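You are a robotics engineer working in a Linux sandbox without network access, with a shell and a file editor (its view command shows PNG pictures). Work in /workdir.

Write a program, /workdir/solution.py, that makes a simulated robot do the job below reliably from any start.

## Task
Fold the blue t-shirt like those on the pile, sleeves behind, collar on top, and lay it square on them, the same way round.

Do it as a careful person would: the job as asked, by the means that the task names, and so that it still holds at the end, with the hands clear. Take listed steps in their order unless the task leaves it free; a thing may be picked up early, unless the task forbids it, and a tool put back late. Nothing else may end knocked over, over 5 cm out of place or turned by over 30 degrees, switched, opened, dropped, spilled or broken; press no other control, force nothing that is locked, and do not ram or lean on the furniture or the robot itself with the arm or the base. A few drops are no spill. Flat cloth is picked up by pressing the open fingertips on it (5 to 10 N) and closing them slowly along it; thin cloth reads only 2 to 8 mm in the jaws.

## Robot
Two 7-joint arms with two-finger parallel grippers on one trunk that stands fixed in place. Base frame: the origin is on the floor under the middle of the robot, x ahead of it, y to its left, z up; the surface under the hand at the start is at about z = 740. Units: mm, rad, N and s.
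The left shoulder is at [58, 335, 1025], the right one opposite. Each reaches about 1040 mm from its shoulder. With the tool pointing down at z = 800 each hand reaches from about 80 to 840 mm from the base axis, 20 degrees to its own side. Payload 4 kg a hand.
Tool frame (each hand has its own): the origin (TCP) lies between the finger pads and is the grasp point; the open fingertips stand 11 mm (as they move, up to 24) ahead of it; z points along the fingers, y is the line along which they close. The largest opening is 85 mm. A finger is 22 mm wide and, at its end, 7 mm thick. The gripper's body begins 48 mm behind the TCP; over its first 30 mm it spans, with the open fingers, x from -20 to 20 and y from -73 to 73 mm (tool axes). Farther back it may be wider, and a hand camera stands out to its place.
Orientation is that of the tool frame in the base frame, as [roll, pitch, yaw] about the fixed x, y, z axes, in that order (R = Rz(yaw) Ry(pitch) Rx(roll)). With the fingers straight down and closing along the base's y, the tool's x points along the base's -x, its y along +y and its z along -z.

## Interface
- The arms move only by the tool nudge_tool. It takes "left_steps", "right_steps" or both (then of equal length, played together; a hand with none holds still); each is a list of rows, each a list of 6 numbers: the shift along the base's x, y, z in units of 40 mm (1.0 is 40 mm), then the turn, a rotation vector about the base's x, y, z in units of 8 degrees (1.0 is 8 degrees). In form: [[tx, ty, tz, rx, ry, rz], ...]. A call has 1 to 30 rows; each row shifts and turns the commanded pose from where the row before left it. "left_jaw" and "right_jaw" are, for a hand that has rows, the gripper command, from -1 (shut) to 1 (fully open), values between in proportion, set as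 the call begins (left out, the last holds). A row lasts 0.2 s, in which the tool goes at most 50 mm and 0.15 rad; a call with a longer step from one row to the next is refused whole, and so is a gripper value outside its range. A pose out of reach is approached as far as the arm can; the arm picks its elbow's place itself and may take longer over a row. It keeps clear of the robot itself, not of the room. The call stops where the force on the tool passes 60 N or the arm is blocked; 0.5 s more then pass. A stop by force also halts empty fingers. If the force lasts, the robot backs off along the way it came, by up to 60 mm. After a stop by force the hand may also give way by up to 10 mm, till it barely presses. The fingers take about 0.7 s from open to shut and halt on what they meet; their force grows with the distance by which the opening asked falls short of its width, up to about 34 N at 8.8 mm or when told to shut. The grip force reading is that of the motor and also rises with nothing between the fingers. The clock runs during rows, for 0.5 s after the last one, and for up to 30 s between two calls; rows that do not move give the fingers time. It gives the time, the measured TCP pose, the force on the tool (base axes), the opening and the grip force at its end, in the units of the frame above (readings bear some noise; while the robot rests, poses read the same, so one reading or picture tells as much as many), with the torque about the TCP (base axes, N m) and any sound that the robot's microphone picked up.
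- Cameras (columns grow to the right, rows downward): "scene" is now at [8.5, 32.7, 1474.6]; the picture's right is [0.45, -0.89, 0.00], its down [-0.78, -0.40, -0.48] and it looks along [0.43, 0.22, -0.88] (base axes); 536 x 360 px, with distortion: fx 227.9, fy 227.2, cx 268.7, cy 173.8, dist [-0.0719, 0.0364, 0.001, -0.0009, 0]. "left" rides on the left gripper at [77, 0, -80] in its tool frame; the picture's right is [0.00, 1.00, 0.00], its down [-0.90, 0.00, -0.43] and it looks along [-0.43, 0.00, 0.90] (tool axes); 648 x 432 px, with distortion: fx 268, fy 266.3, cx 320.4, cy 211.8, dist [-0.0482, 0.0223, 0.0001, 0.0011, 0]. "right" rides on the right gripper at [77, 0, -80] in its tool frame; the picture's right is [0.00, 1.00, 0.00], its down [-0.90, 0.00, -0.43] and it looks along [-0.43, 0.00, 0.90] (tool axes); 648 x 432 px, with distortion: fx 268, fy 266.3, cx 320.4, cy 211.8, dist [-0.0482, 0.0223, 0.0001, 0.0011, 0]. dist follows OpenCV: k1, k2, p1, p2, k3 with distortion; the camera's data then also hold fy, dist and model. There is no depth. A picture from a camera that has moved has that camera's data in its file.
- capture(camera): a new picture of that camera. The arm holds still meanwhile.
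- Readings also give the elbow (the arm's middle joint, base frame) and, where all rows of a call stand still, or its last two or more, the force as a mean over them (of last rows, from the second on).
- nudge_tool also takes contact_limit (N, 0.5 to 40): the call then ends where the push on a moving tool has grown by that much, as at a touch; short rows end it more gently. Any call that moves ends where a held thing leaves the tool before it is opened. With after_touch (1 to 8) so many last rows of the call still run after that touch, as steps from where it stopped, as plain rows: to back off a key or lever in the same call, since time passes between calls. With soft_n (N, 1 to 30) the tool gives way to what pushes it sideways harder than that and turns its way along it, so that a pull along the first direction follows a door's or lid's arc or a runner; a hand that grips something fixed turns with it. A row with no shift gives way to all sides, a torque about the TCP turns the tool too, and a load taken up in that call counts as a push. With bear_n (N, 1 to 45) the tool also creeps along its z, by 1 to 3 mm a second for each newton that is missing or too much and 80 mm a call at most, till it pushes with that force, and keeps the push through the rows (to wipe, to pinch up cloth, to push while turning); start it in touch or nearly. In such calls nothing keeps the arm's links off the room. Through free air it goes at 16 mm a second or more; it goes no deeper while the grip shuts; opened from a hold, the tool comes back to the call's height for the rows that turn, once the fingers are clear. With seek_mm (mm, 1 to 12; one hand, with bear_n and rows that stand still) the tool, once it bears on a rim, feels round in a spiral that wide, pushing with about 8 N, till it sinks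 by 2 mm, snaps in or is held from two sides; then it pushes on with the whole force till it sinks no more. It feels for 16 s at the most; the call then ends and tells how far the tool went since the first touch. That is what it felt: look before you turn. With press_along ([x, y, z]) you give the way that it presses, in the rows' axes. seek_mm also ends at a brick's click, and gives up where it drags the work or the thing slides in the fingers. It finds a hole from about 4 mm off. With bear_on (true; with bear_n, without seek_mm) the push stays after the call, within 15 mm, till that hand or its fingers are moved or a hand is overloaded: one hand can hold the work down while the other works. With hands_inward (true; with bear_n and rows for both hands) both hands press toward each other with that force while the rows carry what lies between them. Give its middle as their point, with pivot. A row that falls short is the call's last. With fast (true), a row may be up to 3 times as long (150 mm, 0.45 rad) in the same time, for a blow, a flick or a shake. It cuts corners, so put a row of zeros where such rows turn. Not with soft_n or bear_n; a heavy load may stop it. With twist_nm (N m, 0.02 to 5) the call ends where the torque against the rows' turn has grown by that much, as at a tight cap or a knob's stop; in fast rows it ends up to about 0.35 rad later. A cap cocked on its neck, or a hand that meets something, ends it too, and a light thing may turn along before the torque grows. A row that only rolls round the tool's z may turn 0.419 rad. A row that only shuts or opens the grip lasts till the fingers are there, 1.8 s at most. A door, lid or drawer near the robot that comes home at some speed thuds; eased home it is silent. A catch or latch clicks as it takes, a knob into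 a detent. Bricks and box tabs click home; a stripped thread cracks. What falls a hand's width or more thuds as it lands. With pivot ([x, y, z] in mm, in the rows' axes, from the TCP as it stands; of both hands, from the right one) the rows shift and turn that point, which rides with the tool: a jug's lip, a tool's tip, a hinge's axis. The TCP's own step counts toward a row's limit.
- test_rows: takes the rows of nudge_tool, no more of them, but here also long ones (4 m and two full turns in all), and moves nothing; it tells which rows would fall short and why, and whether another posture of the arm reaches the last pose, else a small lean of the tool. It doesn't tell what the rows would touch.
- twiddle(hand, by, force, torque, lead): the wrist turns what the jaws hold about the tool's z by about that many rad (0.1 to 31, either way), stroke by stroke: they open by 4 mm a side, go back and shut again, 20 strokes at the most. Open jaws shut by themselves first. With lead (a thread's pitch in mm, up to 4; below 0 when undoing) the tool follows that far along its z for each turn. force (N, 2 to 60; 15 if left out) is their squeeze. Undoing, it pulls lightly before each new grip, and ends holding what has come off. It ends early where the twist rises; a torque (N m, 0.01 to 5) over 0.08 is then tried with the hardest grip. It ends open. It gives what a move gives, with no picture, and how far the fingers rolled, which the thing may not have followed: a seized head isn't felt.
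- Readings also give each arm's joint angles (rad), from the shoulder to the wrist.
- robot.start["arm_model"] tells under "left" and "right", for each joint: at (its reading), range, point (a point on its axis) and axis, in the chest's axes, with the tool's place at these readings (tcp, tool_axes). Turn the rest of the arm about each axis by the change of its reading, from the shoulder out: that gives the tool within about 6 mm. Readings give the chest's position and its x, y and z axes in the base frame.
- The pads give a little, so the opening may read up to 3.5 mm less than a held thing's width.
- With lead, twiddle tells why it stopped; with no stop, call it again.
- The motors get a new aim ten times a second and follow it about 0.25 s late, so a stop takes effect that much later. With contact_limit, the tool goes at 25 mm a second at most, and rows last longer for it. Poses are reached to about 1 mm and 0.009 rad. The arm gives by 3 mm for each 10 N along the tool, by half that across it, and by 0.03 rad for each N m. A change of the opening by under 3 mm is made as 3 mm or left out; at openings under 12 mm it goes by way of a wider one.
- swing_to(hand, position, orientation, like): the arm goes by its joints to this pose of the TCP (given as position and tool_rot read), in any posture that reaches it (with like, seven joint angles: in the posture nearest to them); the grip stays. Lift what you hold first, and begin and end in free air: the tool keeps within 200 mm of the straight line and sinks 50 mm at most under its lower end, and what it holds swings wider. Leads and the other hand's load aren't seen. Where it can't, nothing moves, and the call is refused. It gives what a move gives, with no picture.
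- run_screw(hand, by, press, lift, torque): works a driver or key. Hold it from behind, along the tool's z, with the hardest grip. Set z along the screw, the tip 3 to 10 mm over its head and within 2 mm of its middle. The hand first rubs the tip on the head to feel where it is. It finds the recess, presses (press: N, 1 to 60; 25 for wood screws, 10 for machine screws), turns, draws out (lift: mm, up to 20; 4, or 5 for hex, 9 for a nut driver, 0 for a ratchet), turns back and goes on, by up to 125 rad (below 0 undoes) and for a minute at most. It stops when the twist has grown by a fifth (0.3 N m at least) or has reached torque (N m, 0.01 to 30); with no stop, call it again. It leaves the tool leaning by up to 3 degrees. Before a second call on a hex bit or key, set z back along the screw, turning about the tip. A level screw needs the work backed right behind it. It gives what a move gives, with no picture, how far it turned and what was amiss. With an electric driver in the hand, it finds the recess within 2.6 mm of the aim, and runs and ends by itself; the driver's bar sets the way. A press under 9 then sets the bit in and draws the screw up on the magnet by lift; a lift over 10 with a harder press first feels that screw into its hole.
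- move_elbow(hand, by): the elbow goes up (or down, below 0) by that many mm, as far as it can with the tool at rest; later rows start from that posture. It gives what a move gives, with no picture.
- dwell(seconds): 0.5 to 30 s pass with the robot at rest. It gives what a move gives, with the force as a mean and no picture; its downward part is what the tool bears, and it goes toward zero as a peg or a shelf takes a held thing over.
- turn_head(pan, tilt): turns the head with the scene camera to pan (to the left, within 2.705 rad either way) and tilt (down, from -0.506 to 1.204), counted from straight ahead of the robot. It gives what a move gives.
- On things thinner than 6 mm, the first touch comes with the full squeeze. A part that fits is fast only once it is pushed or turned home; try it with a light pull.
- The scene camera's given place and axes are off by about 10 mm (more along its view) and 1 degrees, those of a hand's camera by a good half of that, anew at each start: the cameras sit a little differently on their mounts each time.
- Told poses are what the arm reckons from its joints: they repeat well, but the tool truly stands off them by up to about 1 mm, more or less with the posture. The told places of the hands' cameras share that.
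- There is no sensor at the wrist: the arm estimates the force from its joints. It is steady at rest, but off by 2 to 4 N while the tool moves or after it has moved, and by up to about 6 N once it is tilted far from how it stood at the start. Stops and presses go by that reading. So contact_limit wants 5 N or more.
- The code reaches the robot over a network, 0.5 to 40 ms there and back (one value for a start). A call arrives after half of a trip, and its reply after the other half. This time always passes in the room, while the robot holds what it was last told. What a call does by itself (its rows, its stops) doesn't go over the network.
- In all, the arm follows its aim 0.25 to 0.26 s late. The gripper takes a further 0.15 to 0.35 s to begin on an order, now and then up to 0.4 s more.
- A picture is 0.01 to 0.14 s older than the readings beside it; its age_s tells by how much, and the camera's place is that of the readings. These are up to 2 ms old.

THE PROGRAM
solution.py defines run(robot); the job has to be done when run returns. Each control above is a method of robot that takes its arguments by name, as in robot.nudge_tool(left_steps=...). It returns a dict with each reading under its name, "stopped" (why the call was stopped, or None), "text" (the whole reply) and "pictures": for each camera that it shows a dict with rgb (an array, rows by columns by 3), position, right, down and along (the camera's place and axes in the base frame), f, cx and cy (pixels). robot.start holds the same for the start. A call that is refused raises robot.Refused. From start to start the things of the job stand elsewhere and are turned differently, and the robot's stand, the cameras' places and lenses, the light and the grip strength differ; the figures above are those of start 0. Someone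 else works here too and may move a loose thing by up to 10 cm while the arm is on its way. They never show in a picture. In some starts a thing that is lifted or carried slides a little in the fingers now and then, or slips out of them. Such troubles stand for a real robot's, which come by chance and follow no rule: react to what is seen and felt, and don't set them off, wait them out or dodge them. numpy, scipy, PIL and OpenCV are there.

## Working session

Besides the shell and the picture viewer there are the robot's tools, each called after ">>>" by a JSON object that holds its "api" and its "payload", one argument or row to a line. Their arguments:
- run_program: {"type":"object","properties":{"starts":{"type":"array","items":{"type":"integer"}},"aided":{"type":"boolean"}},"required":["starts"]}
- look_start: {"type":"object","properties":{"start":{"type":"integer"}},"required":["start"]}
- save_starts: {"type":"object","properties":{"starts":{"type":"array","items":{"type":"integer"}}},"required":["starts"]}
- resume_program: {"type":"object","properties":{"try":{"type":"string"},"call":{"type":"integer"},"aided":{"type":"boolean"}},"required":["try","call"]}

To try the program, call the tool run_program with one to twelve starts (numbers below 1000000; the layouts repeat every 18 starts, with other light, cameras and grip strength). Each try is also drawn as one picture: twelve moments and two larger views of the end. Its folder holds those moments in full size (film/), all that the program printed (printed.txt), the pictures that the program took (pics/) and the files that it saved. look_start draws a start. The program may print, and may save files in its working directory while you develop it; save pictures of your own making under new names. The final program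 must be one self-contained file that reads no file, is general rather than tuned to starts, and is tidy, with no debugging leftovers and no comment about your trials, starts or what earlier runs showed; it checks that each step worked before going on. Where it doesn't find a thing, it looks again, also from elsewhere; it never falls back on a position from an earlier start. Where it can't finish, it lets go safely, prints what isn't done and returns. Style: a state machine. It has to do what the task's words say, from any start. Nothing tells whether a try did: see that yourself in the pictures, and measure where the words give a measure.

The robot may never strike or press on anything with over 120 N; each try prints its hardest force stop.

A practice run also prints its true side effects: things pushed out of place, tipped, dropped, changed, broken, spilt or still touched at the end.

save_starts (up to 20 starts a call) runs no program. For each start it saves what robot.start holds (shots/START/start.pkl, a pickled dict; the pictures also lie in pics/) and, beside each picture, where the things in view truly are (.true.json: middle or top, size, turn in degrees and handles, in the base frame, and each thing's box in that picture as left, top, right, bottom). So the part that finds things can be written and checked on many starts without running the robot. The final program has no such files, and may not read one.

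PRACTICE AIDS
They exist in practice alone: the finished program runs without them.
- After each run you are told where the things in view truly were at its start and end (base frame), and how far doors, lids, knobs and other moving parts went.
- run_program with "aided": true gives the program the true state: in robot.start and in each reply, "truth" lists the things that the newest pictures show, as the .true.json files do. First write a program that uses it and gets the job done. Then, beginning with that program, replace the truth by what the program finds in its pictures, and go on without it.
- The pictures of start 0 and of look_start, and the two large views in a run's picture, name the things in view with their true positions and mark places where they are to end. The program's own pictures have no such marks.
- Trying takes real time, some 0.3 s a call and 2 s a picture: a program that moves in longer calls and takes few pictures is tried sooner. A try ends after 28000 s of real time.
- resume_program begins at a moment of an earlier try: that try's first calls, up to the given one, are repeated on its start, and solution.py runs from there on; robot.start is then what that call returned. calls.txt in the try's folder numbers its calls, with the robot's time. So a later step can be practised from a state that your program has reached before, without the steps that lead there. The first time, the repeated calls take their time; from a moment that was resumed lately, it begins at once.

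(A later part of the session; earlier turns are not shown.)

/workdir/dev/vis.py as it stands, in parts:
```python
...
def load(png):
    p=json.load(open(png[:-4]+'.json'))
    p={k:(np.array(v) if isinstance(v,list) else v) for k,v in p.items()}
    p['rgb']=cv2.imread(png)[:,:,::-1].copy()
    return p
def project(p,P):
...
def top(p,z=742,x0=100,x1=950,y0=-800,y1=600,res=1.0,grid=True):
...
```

View /tmp/a2.png

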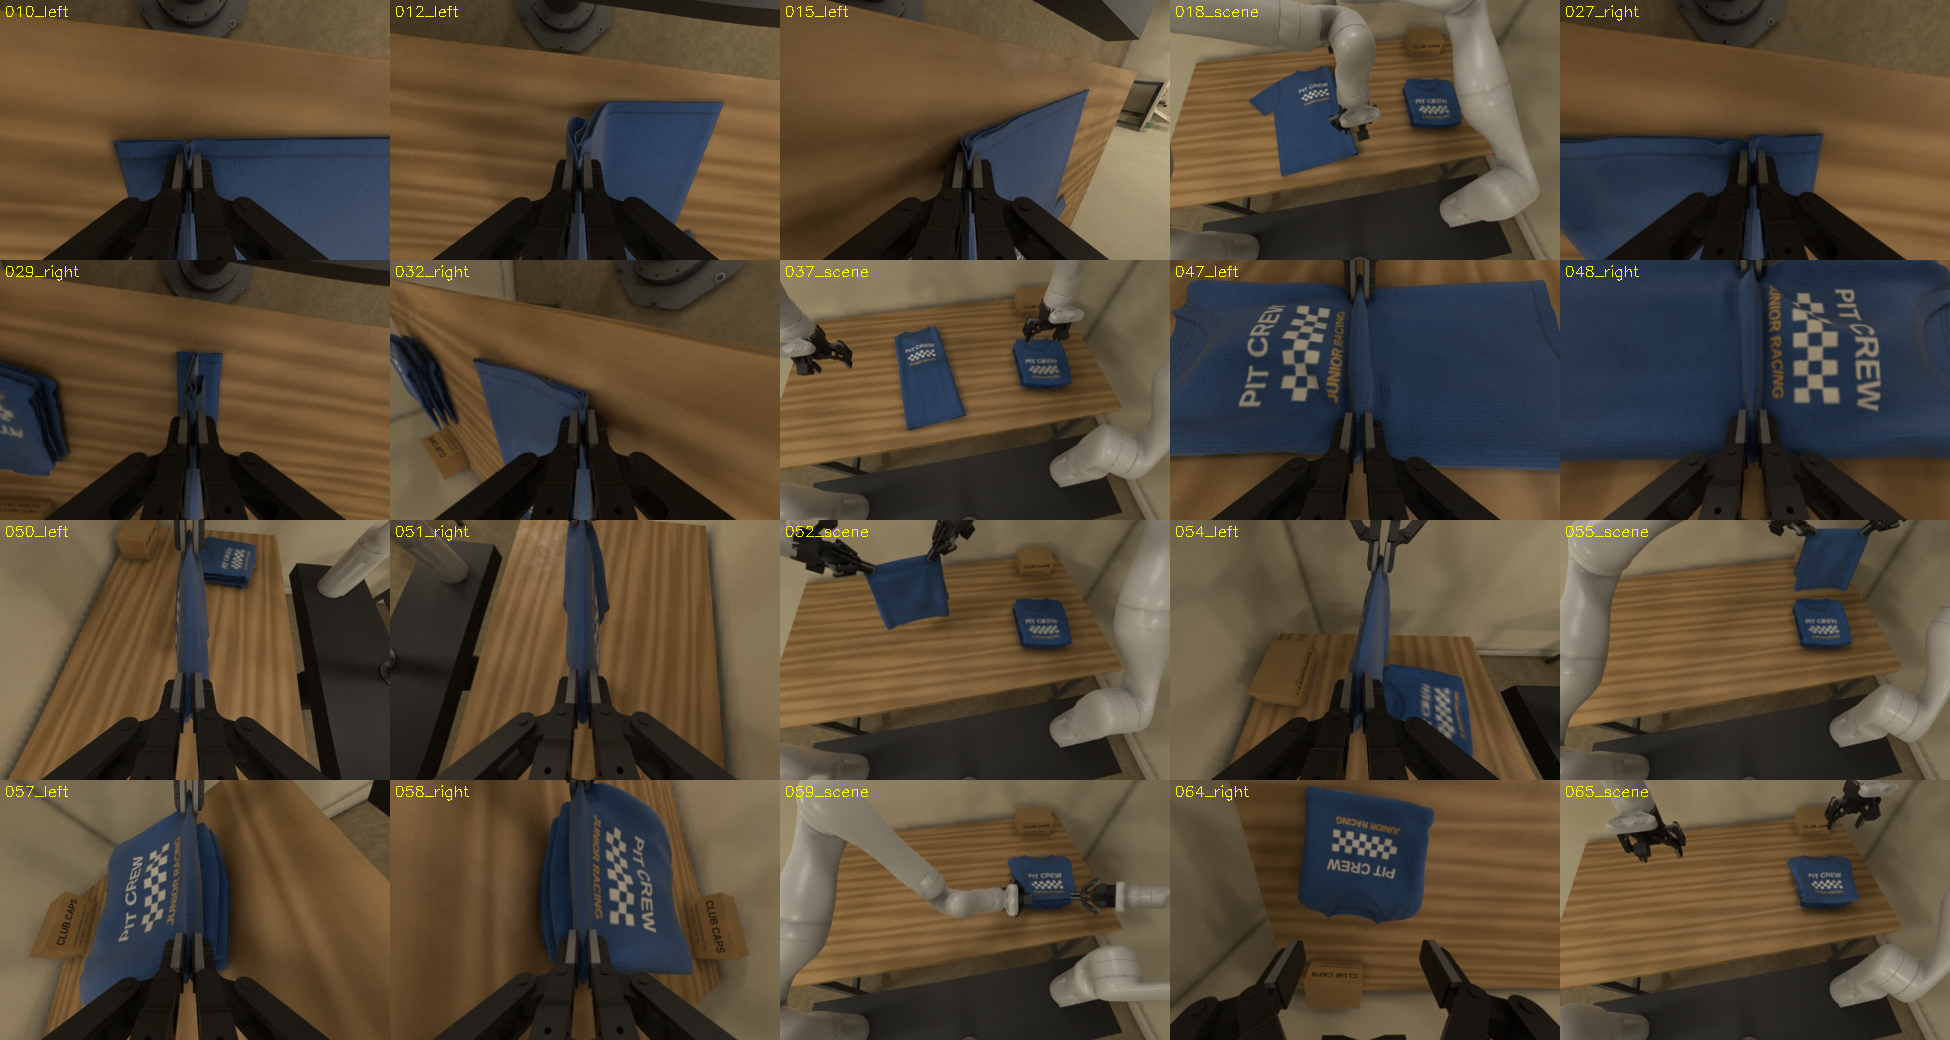

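View /workdir/runs/008_start2/film.png

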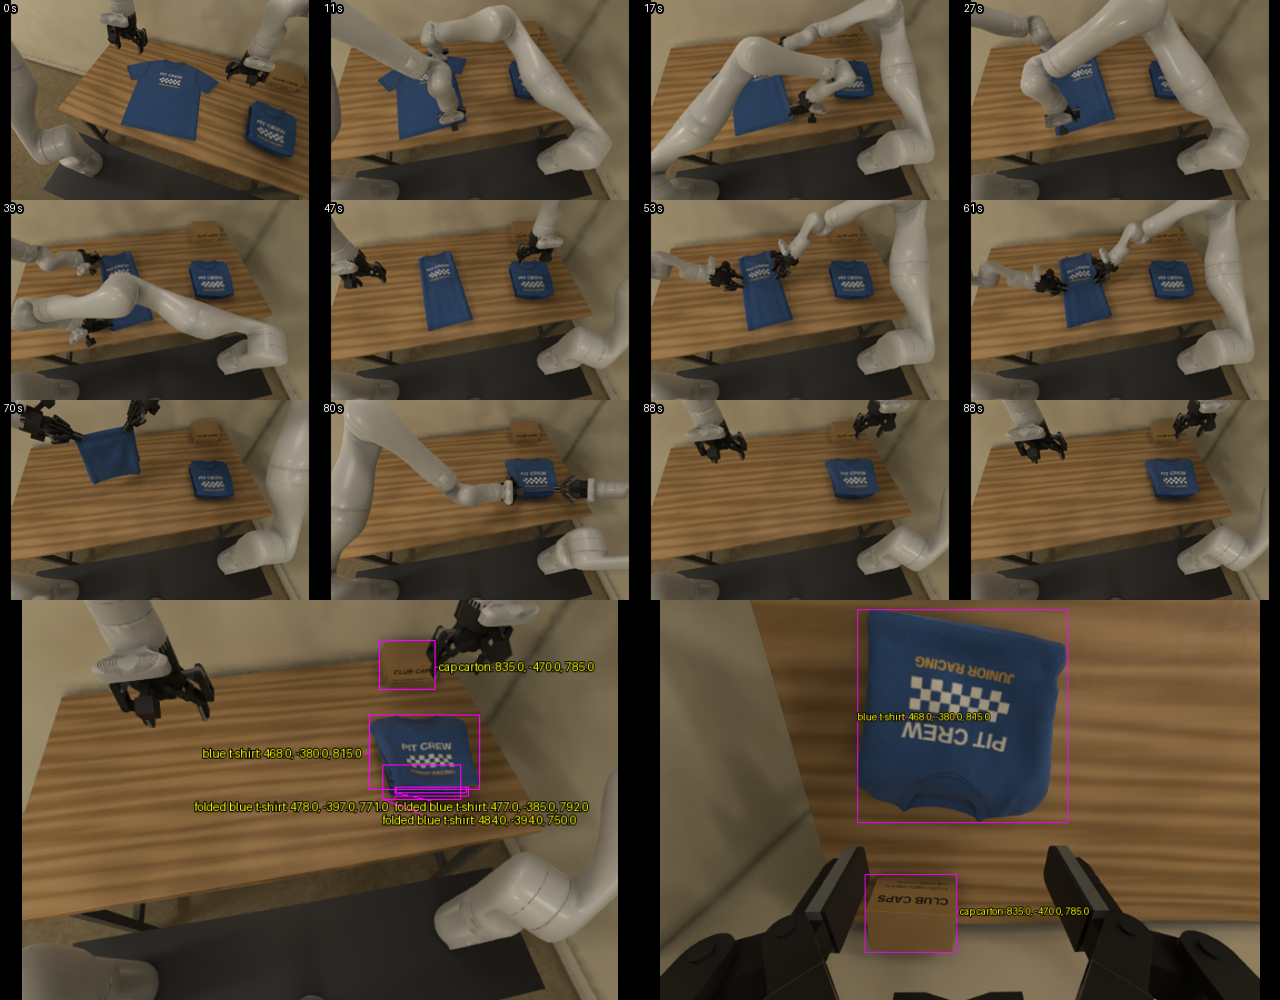

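```bash
cd /workdir/dev; cat >> vis.py <<'EOF'
def onpile(png,c,yaw,z=820,res=0.5,half=190,size=(244,215)):
    """view in the pile's frame with its outline and the +-25 mm band"""
    p=load(png); a=np.radians(yaw+90); u=np.array([np.cos(a),np.sin(a)]); v=np.array([-u[1],u[0]])
    g=np.arange(half,-half,-res); A,C=np.meshgrid(g,g,indexing='ij')
    P=np.dstack([c[0]+A*u[0]+C*v[0],c[1]+A*u[1]+C*v[1],np.full_like(A,z)])
    U,V=project(p,P); im=cv2.remap(p['rgb'][:,:,::-1].copy(),U.astype(np.float32),V.astype(np.float32),cv2.INTER_CUBIC)
    im=np.clip(im*(120/max(40,np.median(im[...,0][len(g)//3:-len(g)//3,len(g)//3:-len(g)//3]))*1.25),0,255).astype(np.uint8)
    for d,col in ((0,(0,255,0)),(25,(0,0,255)),(-25,(0,0,255))):
        cv2.rectangle(im,(int((half-size[1]/2-d)/res),int((half-size[0]/2-d)/res)),(int((half+size[1]/2+d)/res),int((half+size[0]/2+d)/res)),col,1)
    return im
EOF
python3 -c "
from vis import *
a=onpile('../runs/008_start2/pics/064_right.png',(477,-385),-98)
b=onpile('../runs/006_start14/pics/062_right.png',(403,-443),-97,z=800)
m=[cv2.imread(f'../runs/008_start{s}/pics/{n}.png') for s,n in ((2,'052_scene'),(2,'055_scene'))]
m=np.hstack([cv2.resize(m[0][0:180,70:250],(760,760),interpolation=cv2.INTER_CUBIC),cv2.resize(m[1][0:180,270:450],(760,760),interpolation=cv2.INTER_CUBIC)])
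cv2.imwrite('/tmp/b.png',np.vstack([np.hstack([a,b]),np.clip(m*1.6,0,255).astype(np.uint8)]))"
```

```text
(no output)
```

View /tmp/b.png

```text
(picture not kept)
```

```bash
cd /workdir/dev; ls . ../runs; python3 -c "
from vis import *; import glob
r=[]
for s in (5,2,16):
    fs=sorted(glob.glob(f'../runs/008_start{s}/pics/*scene.png'))
    r.append(top(load(fs[2]),z=748,x0=170,x1=800,y0=-170,y1=280,res=0.8))
cv2.imwrite('/tmp/b.png',np.clip(np.hstack(r)*1.3,0,255).astype(np.uint8))"; grep -h "own_corners" ../runs/008_start*/printed.txt | cut -c1-400
```

```text
.:
e1.py
e2.py
e3.py
e4.py
e5.py
e6.py
lib.py
mont.py
reach.py
vis.py
zoom.py

../runs:
002_start1
003_start7
004_start10
004_start2
004_start4
004_start8
005_start14
005_start7
005_start9
006_start14
006_start7
006_start9
007_start14
008_start16
008_start2
008_start5
{'name': 'blue t-shirt', 'centre': [463.0, 75.0, 744.0], 'corners': [[198.0, -40.0, 746.0], [660.0, -72.0, 744.0], [606.0, 309.0, 742.0], [214.0, 243.0, 744.0]], 'top_z': 760.0, 'own_corners': [[214.0, 243.0, 744.0], [203.0, 27.0, 742.0], [588.0, 89.0, 741.0], [606.0, 309.0, 742.0]], 'lies_open': 0.8, 'neck': [682.0, 31.0, 742.0]}
{'name': 'blue t-shirt', 'centre': [463.0, 57.0, 746.0], 'corners': [[201.0, -28.0, 753.0], [664.0, -63.0, 751.0], [672.0, 145.0, 741.0], [214.0, 183.0, 752.0]], 'top_z': 761.0, 'own_corners': [[210.0, 125.0, 742.0], [206.0, 30.0, 742.0], [589.0, 90.0, 742.0], [588.0, 2.0, 745.0]], 'lies_open': 0.56, 'neck': [684.0, 45.0, 742.0]}
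{'name': 'blue t-shirt', 'centre': [463.0, 57.0, 746.0], 'corners': [[201.0, -28.0, 753.0], [664.0, -63.0, 751.0], [672.0, 145.0, 741.0], [214.0, 183.0, 752.0]], 'top_z': 761.0, 'own_corners': [[210.0, 125.0, 742.0], [206.0, 30.0, 742.0], [589.0, 90.0, 742.0], [588.0, 2.0, 745.0]], 'lies_open': 0.56, 'neck': [684.0, 45.0, 742.0]}
{'name': 'blue t-shirt', 'centre': [550.0, 103.0, 744.0], 'corners': [[274.0, 220.0, 742.0], [311.0, -57.0, 745.0], [775.0, 11.0, 757.0], [645.0, 360.0, 742.0]], 'top_z': 764.0, 'own_corners': [[274.0, 220.0, 742.0], [305.0, 10.0, 742.0], [682.0, 59.0, 741.0], [645.0, 360.0, 742.0]], 'lies_open': 0.79, 'neck': [773.0, 100.0, 742.0]}
{'name': 'blue t-shirt', 'centre': [553.0, 88.0, 746.0], 'corners': [[288.0, 161.0, 757.0], [310.0, -48.0, 747.0], [773.0, 23.0, 758.0], [743.0, 214.0, 747.0]], 'top_z': 763.0, 'own_corners': [[296.0, 94.0, 742.0], [303.0, 17.0, 742.0], [681.0, 67.0, 741.0], [686.0, 55.0, 746.0]], 'lies_open': 0.55, 'neck': [769.0, 112.0, 742.0]}
{'name': 'blue t-shirt', 'centre': [468.0, -380.0, 815.0], 'corners': [[347.0, -474.0, 828.0], [546.0, -517.0, 812.0], [580.0, -265.0, 807.0], [374.0, -270.0, 828.0]], 'top_z': 840.0, 'own_corners': [[586.0, -316.0, 808.0], [560.0, -485.0, 807.0], [506.0, -404.0, 807.0], [528.0, -380.0, 819.0]], 'lies_open': 0.31, 'neck': [583.0, -404.0, 804.0]}
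{'name': 'blue t-shirt', 'centre': [500.0, -20.0, 744.0], 'corners': [[238.0, -164.0, 743.0], [623.0, -263.0, 742.0], [735.0, 66.0, 756.0], [244.0, 119.0, 753.0]], 'top_z': 766.0, 'own_corners': [[242.0, 46.0, 742.0], [238.0, -164.0, 743.0], [623.0, -263.0, 742.0], [627.0, -48.0, 741.0]], 'lies_open': 0.79, 'neck': [722.0, 11.0, 742.0]}
{'name': 'blue t-shirt', 'centre': [498.0, -4.0, 746.0], 'corners': [[242.0, 108.0, 742.0], [240.0, -103.0, 746.0], [704.0, -101.0, 749.0], [700.0, 90.0, 741.0]], 'top_z': 769.0, 'own_corners': [[243.0, 43.0, 742.0], [243.0, -36.0, 742.0], [630.0, 48.0, 746.0], [624.0, -58.0, 741.0]], 'lies_open': 0.55, 'neck': [718.0, 0.0, 742.0]}
{'name': 'blue t-shirt', 'centre': [661.0, -547.0, 781.0], 'corners': [[545.0, -633.0, 812.0], [695.0, -660.0, 756.0], [711.0, -412.0, 741.0], [673.0, -409.0, 741.0]], 'top_z': 845.0, 'own_corners': [[640.0, -474.0, 755.0], [552.0, -633.0, 803.0], [641.0, -558.0, 766.0], [652.0, -524.0, 747.0]], 'lies_open': 0.2, 'neck': [673.0, -497.0, 742.0]}
```

View /tmp/b.png

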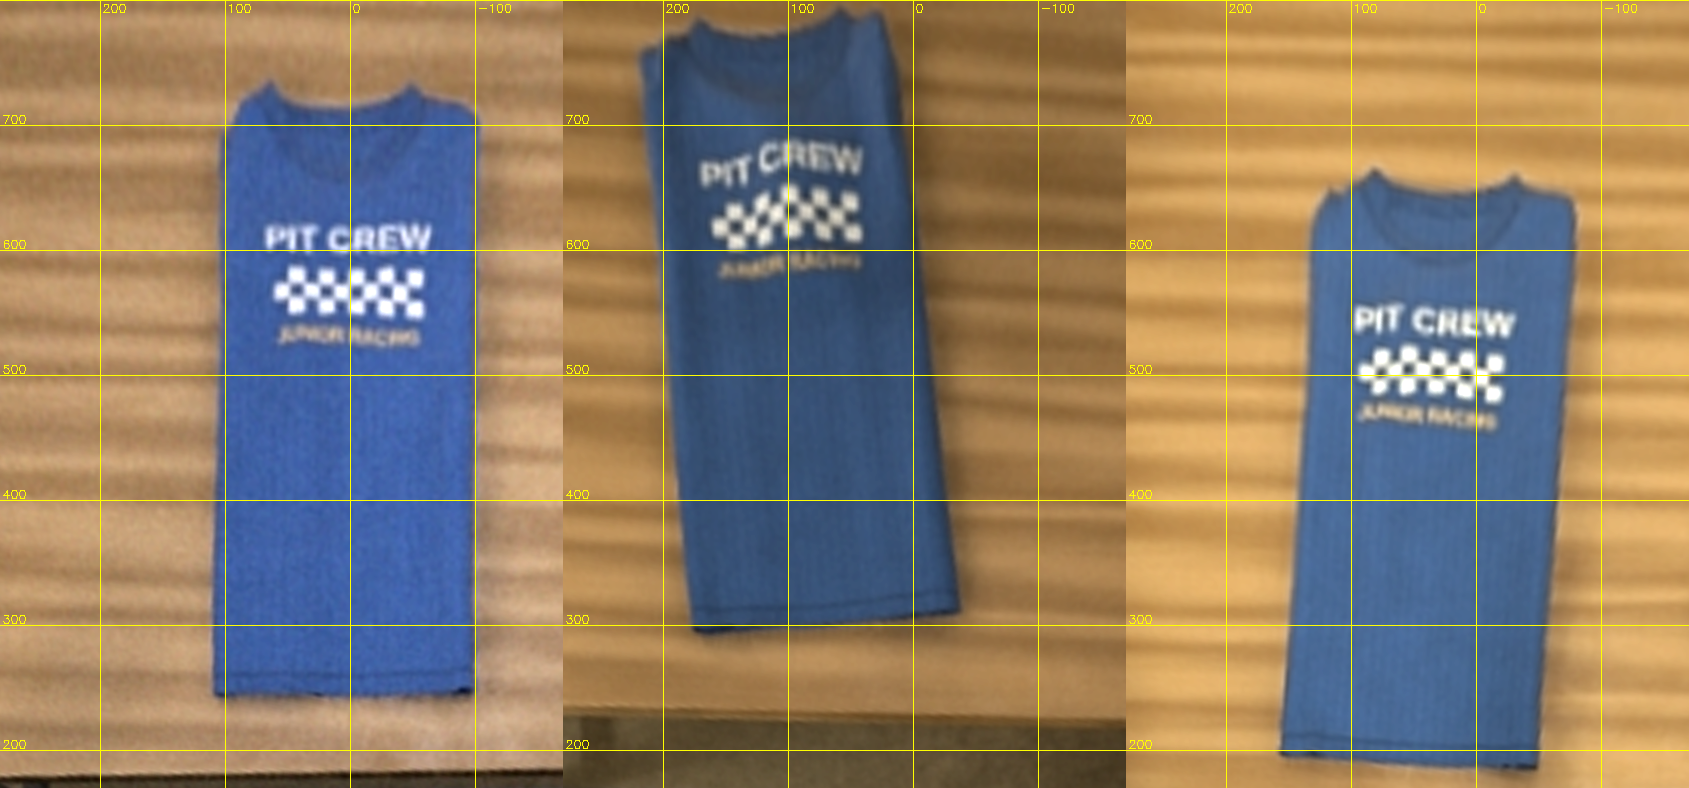

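```bash
cd /workdir; ls; ls dev runs; cat dev/lib.py; echo ------; cat dev/e6.py
```

```text
dev
pics
runs
shots
solution.py
start0
dev:
e1.py
e2.py
e3.py
e4.py
e5.py
e6.py
lib.py
mont.py
reach.py
vis.py
zoom.py

runs:
002_start1
003_start7
004_start10
004_start2
004_start4
004_start8
005_start14
005_start7
005_start9
006_start14
006_start7
006_start9
007_start14
008_start16
008_start2
008_start5
import numpy as np, cv2, time, json
from scipy.spatial.transform import Rotation as Rot
SIDES=('left','right')
DOWN=Rot.from_euler('xyz',[np.pi,0,np.pi])
def ori(yaw=0.0,lean=(0,0,0)):
    return Rot.from_rotvec(np.radians(np.array(lean,float)))*Rot.from_euler('z',yaw,degrees=True)*DOWN
class Bot:
    def __init__(s,robot):
        s.r=robot; s.last=robot.start; s.t0=time.time()
    def pos(s,h): return np.array(s.last[h+'_position'],float)
    def rot(s,h): return Rot.from_euler('xyz',s.last[h+'_tool_rot'])
    def log(s,tag=''):
        l=s.last
        print(tag,'t=%.1f real=%.0f'%(l['time_s'],time.time()-s.t0),'STOP:'+str(l['stopped']) if l.get('stopped') else '')
        for h in SIDES: print('    ',h,l[h+'_position'],'F',l[h+'_contact_force'],'w',l[h+'_width'],'g',l[h+'_grip_force'],'elb',l[h+'_elbow'])
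    def call(s,name,**k):
        r=getattr(s.r,name)(**k); s.last={**s.last,**r}; return r
    def rows(s,paths,**k):
        """paths: hand -> list of (pos,rot)"""
        n=len(next(iter(paths.values())))
        steps={}
        for h,p in paths.items():
            c=s.pos(h); q=s.rot(h); out=[]
            for P,Q in p:
                Q=q if Q is None else Q
                out.append([float(v) for v in np.r_[(P-c)/40,np.degrees((Q*q.inv()).as_rotvec())/8]]); c=P; q=Q
            steps[h]=out
        for i in range(0,n,30):
            r=s.call('nudge_tool',**{h+'_steps':v[i:i+30] for h,v in steps.items()},**k)
            t=[l for l in r['text'].split('\n') if not l.startswith(('left_','right_','chest','head','time_s','left joints','right joints'))]
            if t: print('   !!',t)
            if r['stopped']: break
        return r
    def go(s,speed=40,n=None,**kw):
        goals={h:kw.pop(h) for h in SIDES if h in kw}
        goals={h:(np.array(g[0],float),g[1] if g[1] is not None else s.rot(h)) for h,g in goals.items()}
        if n is None:
            n=1
            for h,(P,Q) in goals.items():
                n=max(n,int(np.ceil(np.linalg.norm(P-s.pos(h))/speed)),int(np.ceil((Q*s.rot(h).inv()).magnitude()/0.14)))
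        paths={}
        for h,(P,Q) in goals.items():
            c=s.pos(h); q=s.rot(h); rv=(Q*q.inv()).as_rotvec()
            paths[h]=[(c+(P-c)*t,Rot.from_rotvec(rv*t)*q) for t in np.arange(1,n+1)/n]
        return s.rows(paths,**kw)
    def way(s,pts,speed=30,**kw):
        """pts: hand -> list of waypoints (pos,rot or None)"""
        cur={h:(s.pos(h),s.rot(h)) for h in pts}; paths={h:[] for h in pts}
        for i in range(len(next(iter(pts.values())))):
            g={h:(np.array(pts[h][i][0],float),pts[h][i][1] if pts[h][i][1] is not None else cur[h][1]) for h in pts}
            n=max(max(1,int(np.ceil(np.linalg.norm(g[h][0]-cur[h][0])/speed)),int(np.ceil((g[h][1]*cur[h][1].inv()).magnitude()/0.14))) for h in pts)
            for h in pts:
                c,q=cur[h]; rv=(g[h][1]*q.inv()).as_rotvec()
                paths[h]+=[(c+(g[h][0]-c)*t,Rot.from_rotvec(rv*t)*q) for t in np.arange(1,n+1)/n]
            cur=g
        return s.rows(paths,**kw)
    def jaw(s,hands,mm,n=1,**k):
        v=float(np.clip(mm/85*2-1,-1,1))
        return s.call('nudge_tool',**{h+'_steps':[[0]*6]*n for h in hands},**{h+'_jaw':v for h in hands},**k)
    def snap(s,*cams):
        return [s.call('capture',camera=c)['pictures'][c] for c in cams]
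def shirt_frame(robot):
    T=robot.start['truth']; T=T['things'] if isinstance(T,dict) else T
    sh=[x for x in T if x['name']=='blue t-shirt'][0]
    c=np.array(sh['own_corners']); hem=((c[0]+c[1])/2)[:2]; u=np.array(sh['neck'])[:2]-hem; u/=np.linalg.norm(u)
    return hem,u,np.array([-u[1],u[0]])
CENTRES={0:(476,49),1:(499,-118),2:(545,147),3:(476,85),4:(520,61),5:(501,-20),6:(471,8),7:(481,38),8:(534,68),9:(483,36),10:(539,74),11:(500,-67),12:(501,91),13:(517,121),14:(465,61),15:(499,147),16:(469,108),17:(507,124)}
def which(robot):
    c=[x for x in robot.start['truth'] if x['name']=='blue t-shirt'][0]['centre']
    return min(CENTRES,key=lambda k:np.hypot(CENTRES[k][0]-c[0],CENTRES[k][1]-c[1]))
def J(mm): return float(np.clip(mm/85*2-1,-1,1))
def tip(mm): return float(np.interp(mm,[0,15,25,35,46,60,72,85],[24,24,23.6,22.8,21.4,18.8,15.5,11]))
def grip(b,w,n=1,**k):
    return b.call('nudge_tool',**{h+'_steps':[[0]*6]*n for h in w},**{h+'_jaw':J(x) for h,x in w.items()},**k)
def short(b,tag):
    l=b.last
    print('%-10s t=%.1f real=%.0f'%(tag,l['time_s'],time.time()-b.t0),' | '.join('%s Fz %.1f w %.1f g %.1f'%(np.round(l[h+'_position']).astype(int).tolist(),l[h+'_contact_force'][2],l[h+'_width'],l[h+'_grip_force']) for h in SIDES),'STOP:'+str(l['stopped']) if l.get('stopped') else '')
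TABLE=740.
def tcp(F,Q,w=0):
    """TCP that puts the lowest edge of the fingertips at F"""
    M=Q.as_matrix()
    return np.array(F,float)-M[:,2]*tip(w)+np.array([0,0,11*abs(M[2,0])])
def truth_shirt(b):
    return [x for x in b.last['truth'] if x['name']=='blue t-shirt'][0]
def park(b,z=1050):
    b.go(left=((450,330,z),ori(0)),right=((450,-330,z),ori(0)),speed=48,left_jaw=1,right_jaw=1)

SH={'left':np.array([58,335,1025.]),'right':np.array([58,-335,1025.])}
HOME={'left':[-0.45,0.5,-0.9,1.55,0.45,1.3,2.55],'right':[-0.45,0.5,-0.9,1.55,0.45,1.3,2.55]}
def span(h,F,q): return np.linalg.norm(np.array(F)-q.apply([0,0,333.5])-SH[h])
def pinch(b,F,Q,w,force=5,steps=2,ztop=743,hover=50,shift=(0,0,0)):
    at=lambda dz:{h:(tcp(np.r_[F[h][:2],ztop+dz],Q[h],w),Q[h]) for h in F}
    b.go(**at(hover),speed=48,**{h+'_jaw':J(w) for h in F}); short(b,'above')
    b.go(**at(0),speed=25); short(b,'near')
    k=dict(bear_n=force,press_along=[0,0,-1])
    b.call('nudge_tool',**{h+'_steps':[[0]*6]*2 for h in F},**k); short(b,'bear')
    d=np.array(shift,float)/40/steps/2
    for i in range(1,steps):
        b.call('nudge_tool',**{h+'_steps':[[*d,0,0,0]]*2 for h in F},**{h+'_jaw':J(w*(1-i/steps)) for h in F},**k); short(b,'close')
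    b.call('nudge_tool',**{h+'_steps':[[d[0],d[1],0.015,0,0,0]]*2+[[0,0,-0.015,0,0,0]] for h in F},**{h+'_jaw':-1 for h in F}); short(b,'shut')
def side_fold(b,hem,u,v,s,drag,w=50,force=5,c0=107,a_near=22,a_far=448,stretch=3,tilt=38,asym=True):
    yaw=np.degrees(np.arctan2(u[1],u[0]))
    P=lambda a,c,z: np.r_[hem+a*u+s*c*v,z]
    far='left' if s>0 else 'right'; near='right' if far=='left' else 'left'
    u3=np.r_[u,0]; v3=np.r_[v,0]
    Q={far:ori(yaw,-30*v3),near:ori(yaw)}; A={far:a_far,near:a_near}
    b.go(**{far:(tcp(P(a_far,c0,900),Q[far]),Q[far])},speed=48)
    pinch(b,{h:P(A[h],c0,0) for h in A},Q,w,force,shift=-s*v3*w/2*asym)
    b.snap(near)
    c0-=w/2*asym
    A[far]+=stretch; A[near]-=stretch
    def wp(c,z,t):
        out={}
        for h in A:
            F=P(A[h],c0+c,TABLE+z)
            for tt in np.arange(t,-30,-2):
                q=Rot.from_rotvec(-s*np.radians(tt)*u3)*Q[h]
                if span(h,F,q)<715: break
            out[h]=(tcp(F,q),q)
        return out
    e=max(0,drag-35); d=drag-e
    pts=[wp(-10+e/4,30,0),wp(-160+e,168,0)]
    b.way({h:[p[h] for p in pts] for h in A},speed=30); short(b,'lifted')
    b.snap(near)
    pts=[wp(-90+e+d*.2,100,tilt*.5),wp(-45+e+d*.4,55,tilt),wp(-8+e+d,18,tilt),wp(drag,12,tilt)]
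    b.way({h:[p[h] for p in pts] for h in A},speed=22); short(b,'laid')
    b.snap(near)
    b.call('nudge_tool',**{h+'_steps':[[0,0,0.004,0,0,0]] for h in A},**{h+'_jaw':J(35) for h in A}); short(b,'open')
    pts=[wp(drag+15,45,tilt),wp(drag+15,160,0)]
    b.way({h:[p[h] for p in pts] for h in A},speed=40); short(b,'away')
def last_fold(b,hem,u,v,half,pile,w=50,inset=25,force=5,a_mid=240,leanL=50,end=-105):
    yaw=np.degrees(np.arctan2(u[1],u[0]))
    S={'left':1,'right':-1}
    def pose(o,ang,a,c,z,tilt=0):
        R=Rot.from_euler('z',ang,degrees=True); out={}; T=Rot.from_euler('y',-tilt,degrees=True)
        for h in SIDES:
            F=np.r_[o,0]+R.apply([a,S[h]*c,z])
            if h=='right': q=R*T*ori(-90,(40,0,0))
            else:
                best=None
                for lean in range(leanL,90,5):
                    for tw in range(0,61,5):
                        q=Rot.from_euler('z',tw,degrees=True)*R*T*ori(90,(-lean,0,0))
                        k=(lean-leanL)**2+tw**2+max(0,span(h,F,q)-715)*1000
                        if best is None or k<best[0]: best=(k,q)
                q=best[1]
            out[h]=(tcp(F,q),q)
        return out
    c=half-inset
    p=pose(hem,yaw,a_mid,c+60,900); b.go(**p,speed=48)
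    Q={h:p[h][1] for h in SIDES}
    pinch(b,{h:hem+a_mid*u+S[h]*c*v for h in SIDES},Q,w,force,ztop=746)
    b.snap('left','right')
    def way(pts,speed): b.way({h:[p[h] for p in pts] for h in SIDES},speed=speed)
    pc=np.array(pile['centre'][:2]); pa=pile['yaw']+90; top=802
    pts=[pose(hem,yaw,a_mid,c+2,850),pose(hem,yaw,a_mid,c+2,1070)]
    over=[pose(pc,pa,135,c+2,1070)]
    down=[pose(pc,pa,128,c+2,top+240),pose(pc,pa,75,c+2,top+188,0),pose(pc,pa,20,c+2,top+135,10),pose(pc,pa,end+20,c+2,top+35,25),pose(pc,pa,end,c+2,top+18,35)]
    away=[pose(pc,pa,end-20,c+25,top+50,35),pose(pc,pa,end-20,c+60,top+200,0)]
    way(pts,25); short(b,'up'); b.snap('left','right','scene')
    way(over,25); short(b,'over'); b.snap('left','scene')
    way(down,20); short(b,'laid')
    b.snap('left','right','scene')
    b.call('nudge_tool',**{h+'_steps':[[0,0,0.004,0,0,0]] for h in SIDES},**{h+'_jaw':J(35) for h in SIDES}); short(b,'open')
    way(away,35); short(b,'away')
    b.go(left=((450,150,1050),ori(0)),right=((pc[0]+10,pc[1],1050),ori(0)),speed=48,left_jaw=1,right_jaw=1); b.snap('right','scene')
def refind(b,s):
    b.snap('scene'); t=truth_shirt(b); print(t); c=np.array(t['own_corners'])[:,:2]
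    i,j=(0,3) if s>0 else (1,2)
    d=c[j]-c[i]; ang=np.arctan2(d[1],d[0])-s*np.arctan2(91.5,386)
    u=np.array([np.cos(ang),np.sin(ang)]); v=np.array([-u[1],u[0]])
    return c[i]-s*182.5*v,u,v
def strip(b):
    b.snap('scene'); t=truth_shirt(b); print(t)
    c=np.array(t['corners'])[:,:2]; hem=(c[0]+c[1])/2; u=(c[2]+c[3])/2-hem; u/=np.linalg.norm(u); v=np.array([-u[1],u[0]])
    return hem,u,v,((c[0]-c[1])@v+(c[3]-c[2])@v)/4
------
def run(robot):
    b=Bot(robot); k=which(robot)
    hem,u,v=shirt_frame(robot)
    pile=max([x for x in robot.start['truth'] if x['name'].startswith('folded')],key=lambda x:x['centre'][2])
    b.call('turn_head',pan=-0.2,tilt=1.05)
    s=-1 if hem[1]>40 else 1
    drag=max(35,s*(40-hem[1])) if s<0 else max(35,-hem[1])
    if k==16: drag=70
    side_fold(b,hem,u,v,s,drag,c0=104)
    hem,u,v=refind(b,-s)
    side_fold(b,hem,u,v,-s,20,c0=107)
    park(b,950)
    hem,u,v,half=strip(b)
    last_fold(b,hem,u,v,half,pile,leanL=55 if k==5 else 50)
    print(truth_shirt(b))
```

```bash
cd /workdir; cat dev/vis.py; cat dev/mont.py; cat dev/zoom.py; cat dev/reach.py; ls runs/008*; ls runs/008*/pics | head -60
```

```text
import numpy as np, cv2, json, pickle
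def load(png):
    p=json.load(open(png[:-4]+'.json'))
    p={k:(np.array(v) if isinstance(v,list) else v) for k,v in p.items()}
    p['rgb']=cv2.imread(png)[:,:,::-1].copy()
    return p
def project(p,P):
    d=np.asarray(P,float)-p['position']
    z=d@p['along']; x=d@p['right']/z; y=d@p['down']/z
    k1,k2,p1,p2,k3=p['dist']; r2=x*x+y*y
    s=1+k1*r2+k2*r2*r2+k3*r2**3
    xd=x*s+2*p1*x*y+p2*(r2+2*x*x); yd=y*s+p1*(r2+2*y*y)+2*p2*x*y
    u=p['f']*xd+p['cx']; v=p['fy']*yd+p['cy']
    bad=(z<=1)|(r2>4)
    return np.where(bad,-1e4,u),np.where(bad,-1e4,v)
def top(p,z=742,x0=100,x1=950,y0=-800,y1=600,res=1.0,grid=True):
    xs=np.arange(x1,x0,-res); ys=np.arange(y1,y0,-res)
    X,Y=np.meshgrid(xs,ys,indexing='ij')
    u,v=project(p,np.stack([X,Y,np.full_like(X,z)],-1))
    im=cv2.remap(p['rgb'][:,:,::-1].copy(),u.astype(np.float32),v.astype(np.float32),cv2.INTER_CUBIC)
    if grid:
        for x in range(int(np.ceil(x0/100))*100,int(x1)+1,100):
            r=int((x1-x)/res); cv2.line(im,(0,r),(im.shape[1],r),(0,200,200),1); cv2.putText(im,str(x),(2,r-2),0,0.4,(0,255,255),1)
        for y in range(int(np.ceil(y0/100))*100,int(y1)+1,100):
            c=int((y1-y)/res); cv2.line(im,(c,0),(c,im.shape[0]),(0,200,200),1); cv2.putText(im,str(y),(c+2,12),0,0.4,(0,255,255),1)
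    return im
def onpile(png,c,yaw,z=820,res=0.5,half=190,size=(244,215)):
    """view in the pile's frame with its outline and the +-25 mm band"""
    p=load(png); a=np.radians(yaw+90); u=np.array([np.cos(a),np.sin(a)]); v=np.array([-u[1],u[0]])
    g=np.arange(half,-half,-res); A,C=np.meshgrid(g,g,indexing='ij')
    P=np.dstack([c[0]+A*u[0]+C*v[0],c[1]+A*u[1]+C*v[1],np.full_like(A,z)])
    U,V=project(p,P); im=cv2.remap(p['rgb'][:,:,::-1].copy(),U.astype(np.float32),V.astype(np.float32),cv2.INTER_CUBIC)
    im=np.clip(im*(120/max(40,np.median(im[...,0][len(g)//3:-len(g)//3,len(g)//3:-len(g)//3]))*1.25),0,255).astype(np.uint8)
    for d,col in ((0,(0,255,0)),(25,(0,0,255)),(-25,(0,0,255))):
        cv2.rectangle(im,(int((half-size[1]/2-d)/res),int((half-size[0]/2-d)/res)),(int((half+size[1]/2+d)/res),int((half+size[0]/2+d)/res)),col,1)
    return im
import sys,cv2,numpy as np,glob,os
def mont(files,out,cols=3,w=536):
    ims=[]
    for f in files:
        m=cv2.imread(f); m=cv2.resize(m,(w,int(w*2/3)),interpolation=cv2.INTER_AREA)
        cv2.putText(m,os.path.basename(f)[:-4],(4,16),0,0.5,(0,255,255),1); ims.append(m)
    while len(ims)%cols: ims.append(np.zeros_like(ims[0]))
    cv2.imwrite(out,np.vstack([np.hstack(ims[i:i+cols]) for i in range(0,len(ims),cols)]))
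if __name__=='__main__':
    d=glob.glob('/workdir/runs/'+sys.argv[1]+'*')[0]
    fs=[f for f in sorted(glob.glob(d+'/pics/*.png')) if not os.path.basename(f).startswith('000')]
    if len(sys.argv)>2: fs=eval('fs[%s]'%sys.argv[2])
    mont(fs,'/tmp/a.png',int(sys.argv[3]) if len(sys.argv)>3 else 3, int(sys.argv[4]) if len(sys.argv)>4 else 536)
import cv2,numpy as np,os
def zoom(fs,box,k,cols,out='/tmp/a.png',gain=1.5):
    ims=[]
    for f in fs:
        m=cv2.imread(f)[box[1]:box[3],box[0]:box[2]]
        m=cv2.resize(np.clip(m*gain,0,255).astype(np.uint8),None,fx=k,fy=k,interpolation=cv2.INTER_CUBIC)
        cv2.putText(m,f.split('/')[-3]+'/'+os.path.basename(f)[:-4],(4,16),0,0.5,(0,255,255),1); ims.append(m)
    while len(ims)%cols: ims.append(np.zeros_like(ims[0]))
    cv2.imwrite(out,np.vstack([np.hstack(ims[i:i+cols]) for i in range(0,len(ims),cols)]))
from lib import *
import json
for i in range(18):
    t=json.load(open(f'../shots/{i}/pics/000_scene.true.json'))['things']
    p=max([x for x in t if x['name'].startswith('folded')],key=lambda x:x['centre'][2])
    pa=p['yaw']+90; R=Rot.from_euler('z',pa,degrees=True)
    out=[]
    for a,z in((130,1047),(0,920),(-105,820)):
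      F=np.r_[p['centre'][:2],0]+R.apply([a,84,z])
      best=None
      for lean in range(45,90,5):
        for tw in range(-10,61,5):
            q=Rot.from_euler('z',tw,degrees=True)*R*ori(90,(-lean,0,0))
            W=F-q.apply([0,0,333.5]); d=np.linalg.norm(W-[58,335,1025])
            c=(lean-45)**2+tw**2+max(0,d-715)*1000
            if best is None or c<best[0]: best=(c,lean,tw,round(d))
      out.append(best[1:])
    print(i,p['centre'][:2],pa,out)
runs/008_start16:
calls.txt
film
film.png
pics
printed.txt
solution.py

runs/008_start2:
calls.txt
film
film.png
pics
printed.txt
solution.py

runs/008_start5:
calls.txt
film
film.png
pics
printed.txt
solution.py
runs/008_start16/pics:
000_left.json
000_left.png
000_right.json
000_right.png
000_scene.json
000_scene.png
010_left.json
010_left.png
012_left.json
012_left.png
015_left.json
015_left.png
018_scene.json
018_scene.png
027_right.json
027_right.png
029_right.json
029_right.png
032_right.json
032_right.png
037_scene.json
037_scene.png
045_left.json
045_left.png
046_right.json
046_right.png
048_left.json
048_left.png
049_right.json
049_right.png
050_scene.json
050_scene.png
053_left.json
053_left.png
054_scene.json
054_scene.png
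056_left.json
056_left.png
057_right.json
057_right.png
058_scene.json
058_scene.png
063_right.json
063_right.png
064_scene.json
064_scene.png

runs/008_start2/pics:
000_left.json
000_left.png
000_right.json
000_right.png
000_scene.json
000_scene.png
010_left.json
010_left.png
012_left.json
012_left.png
015_left.json
```

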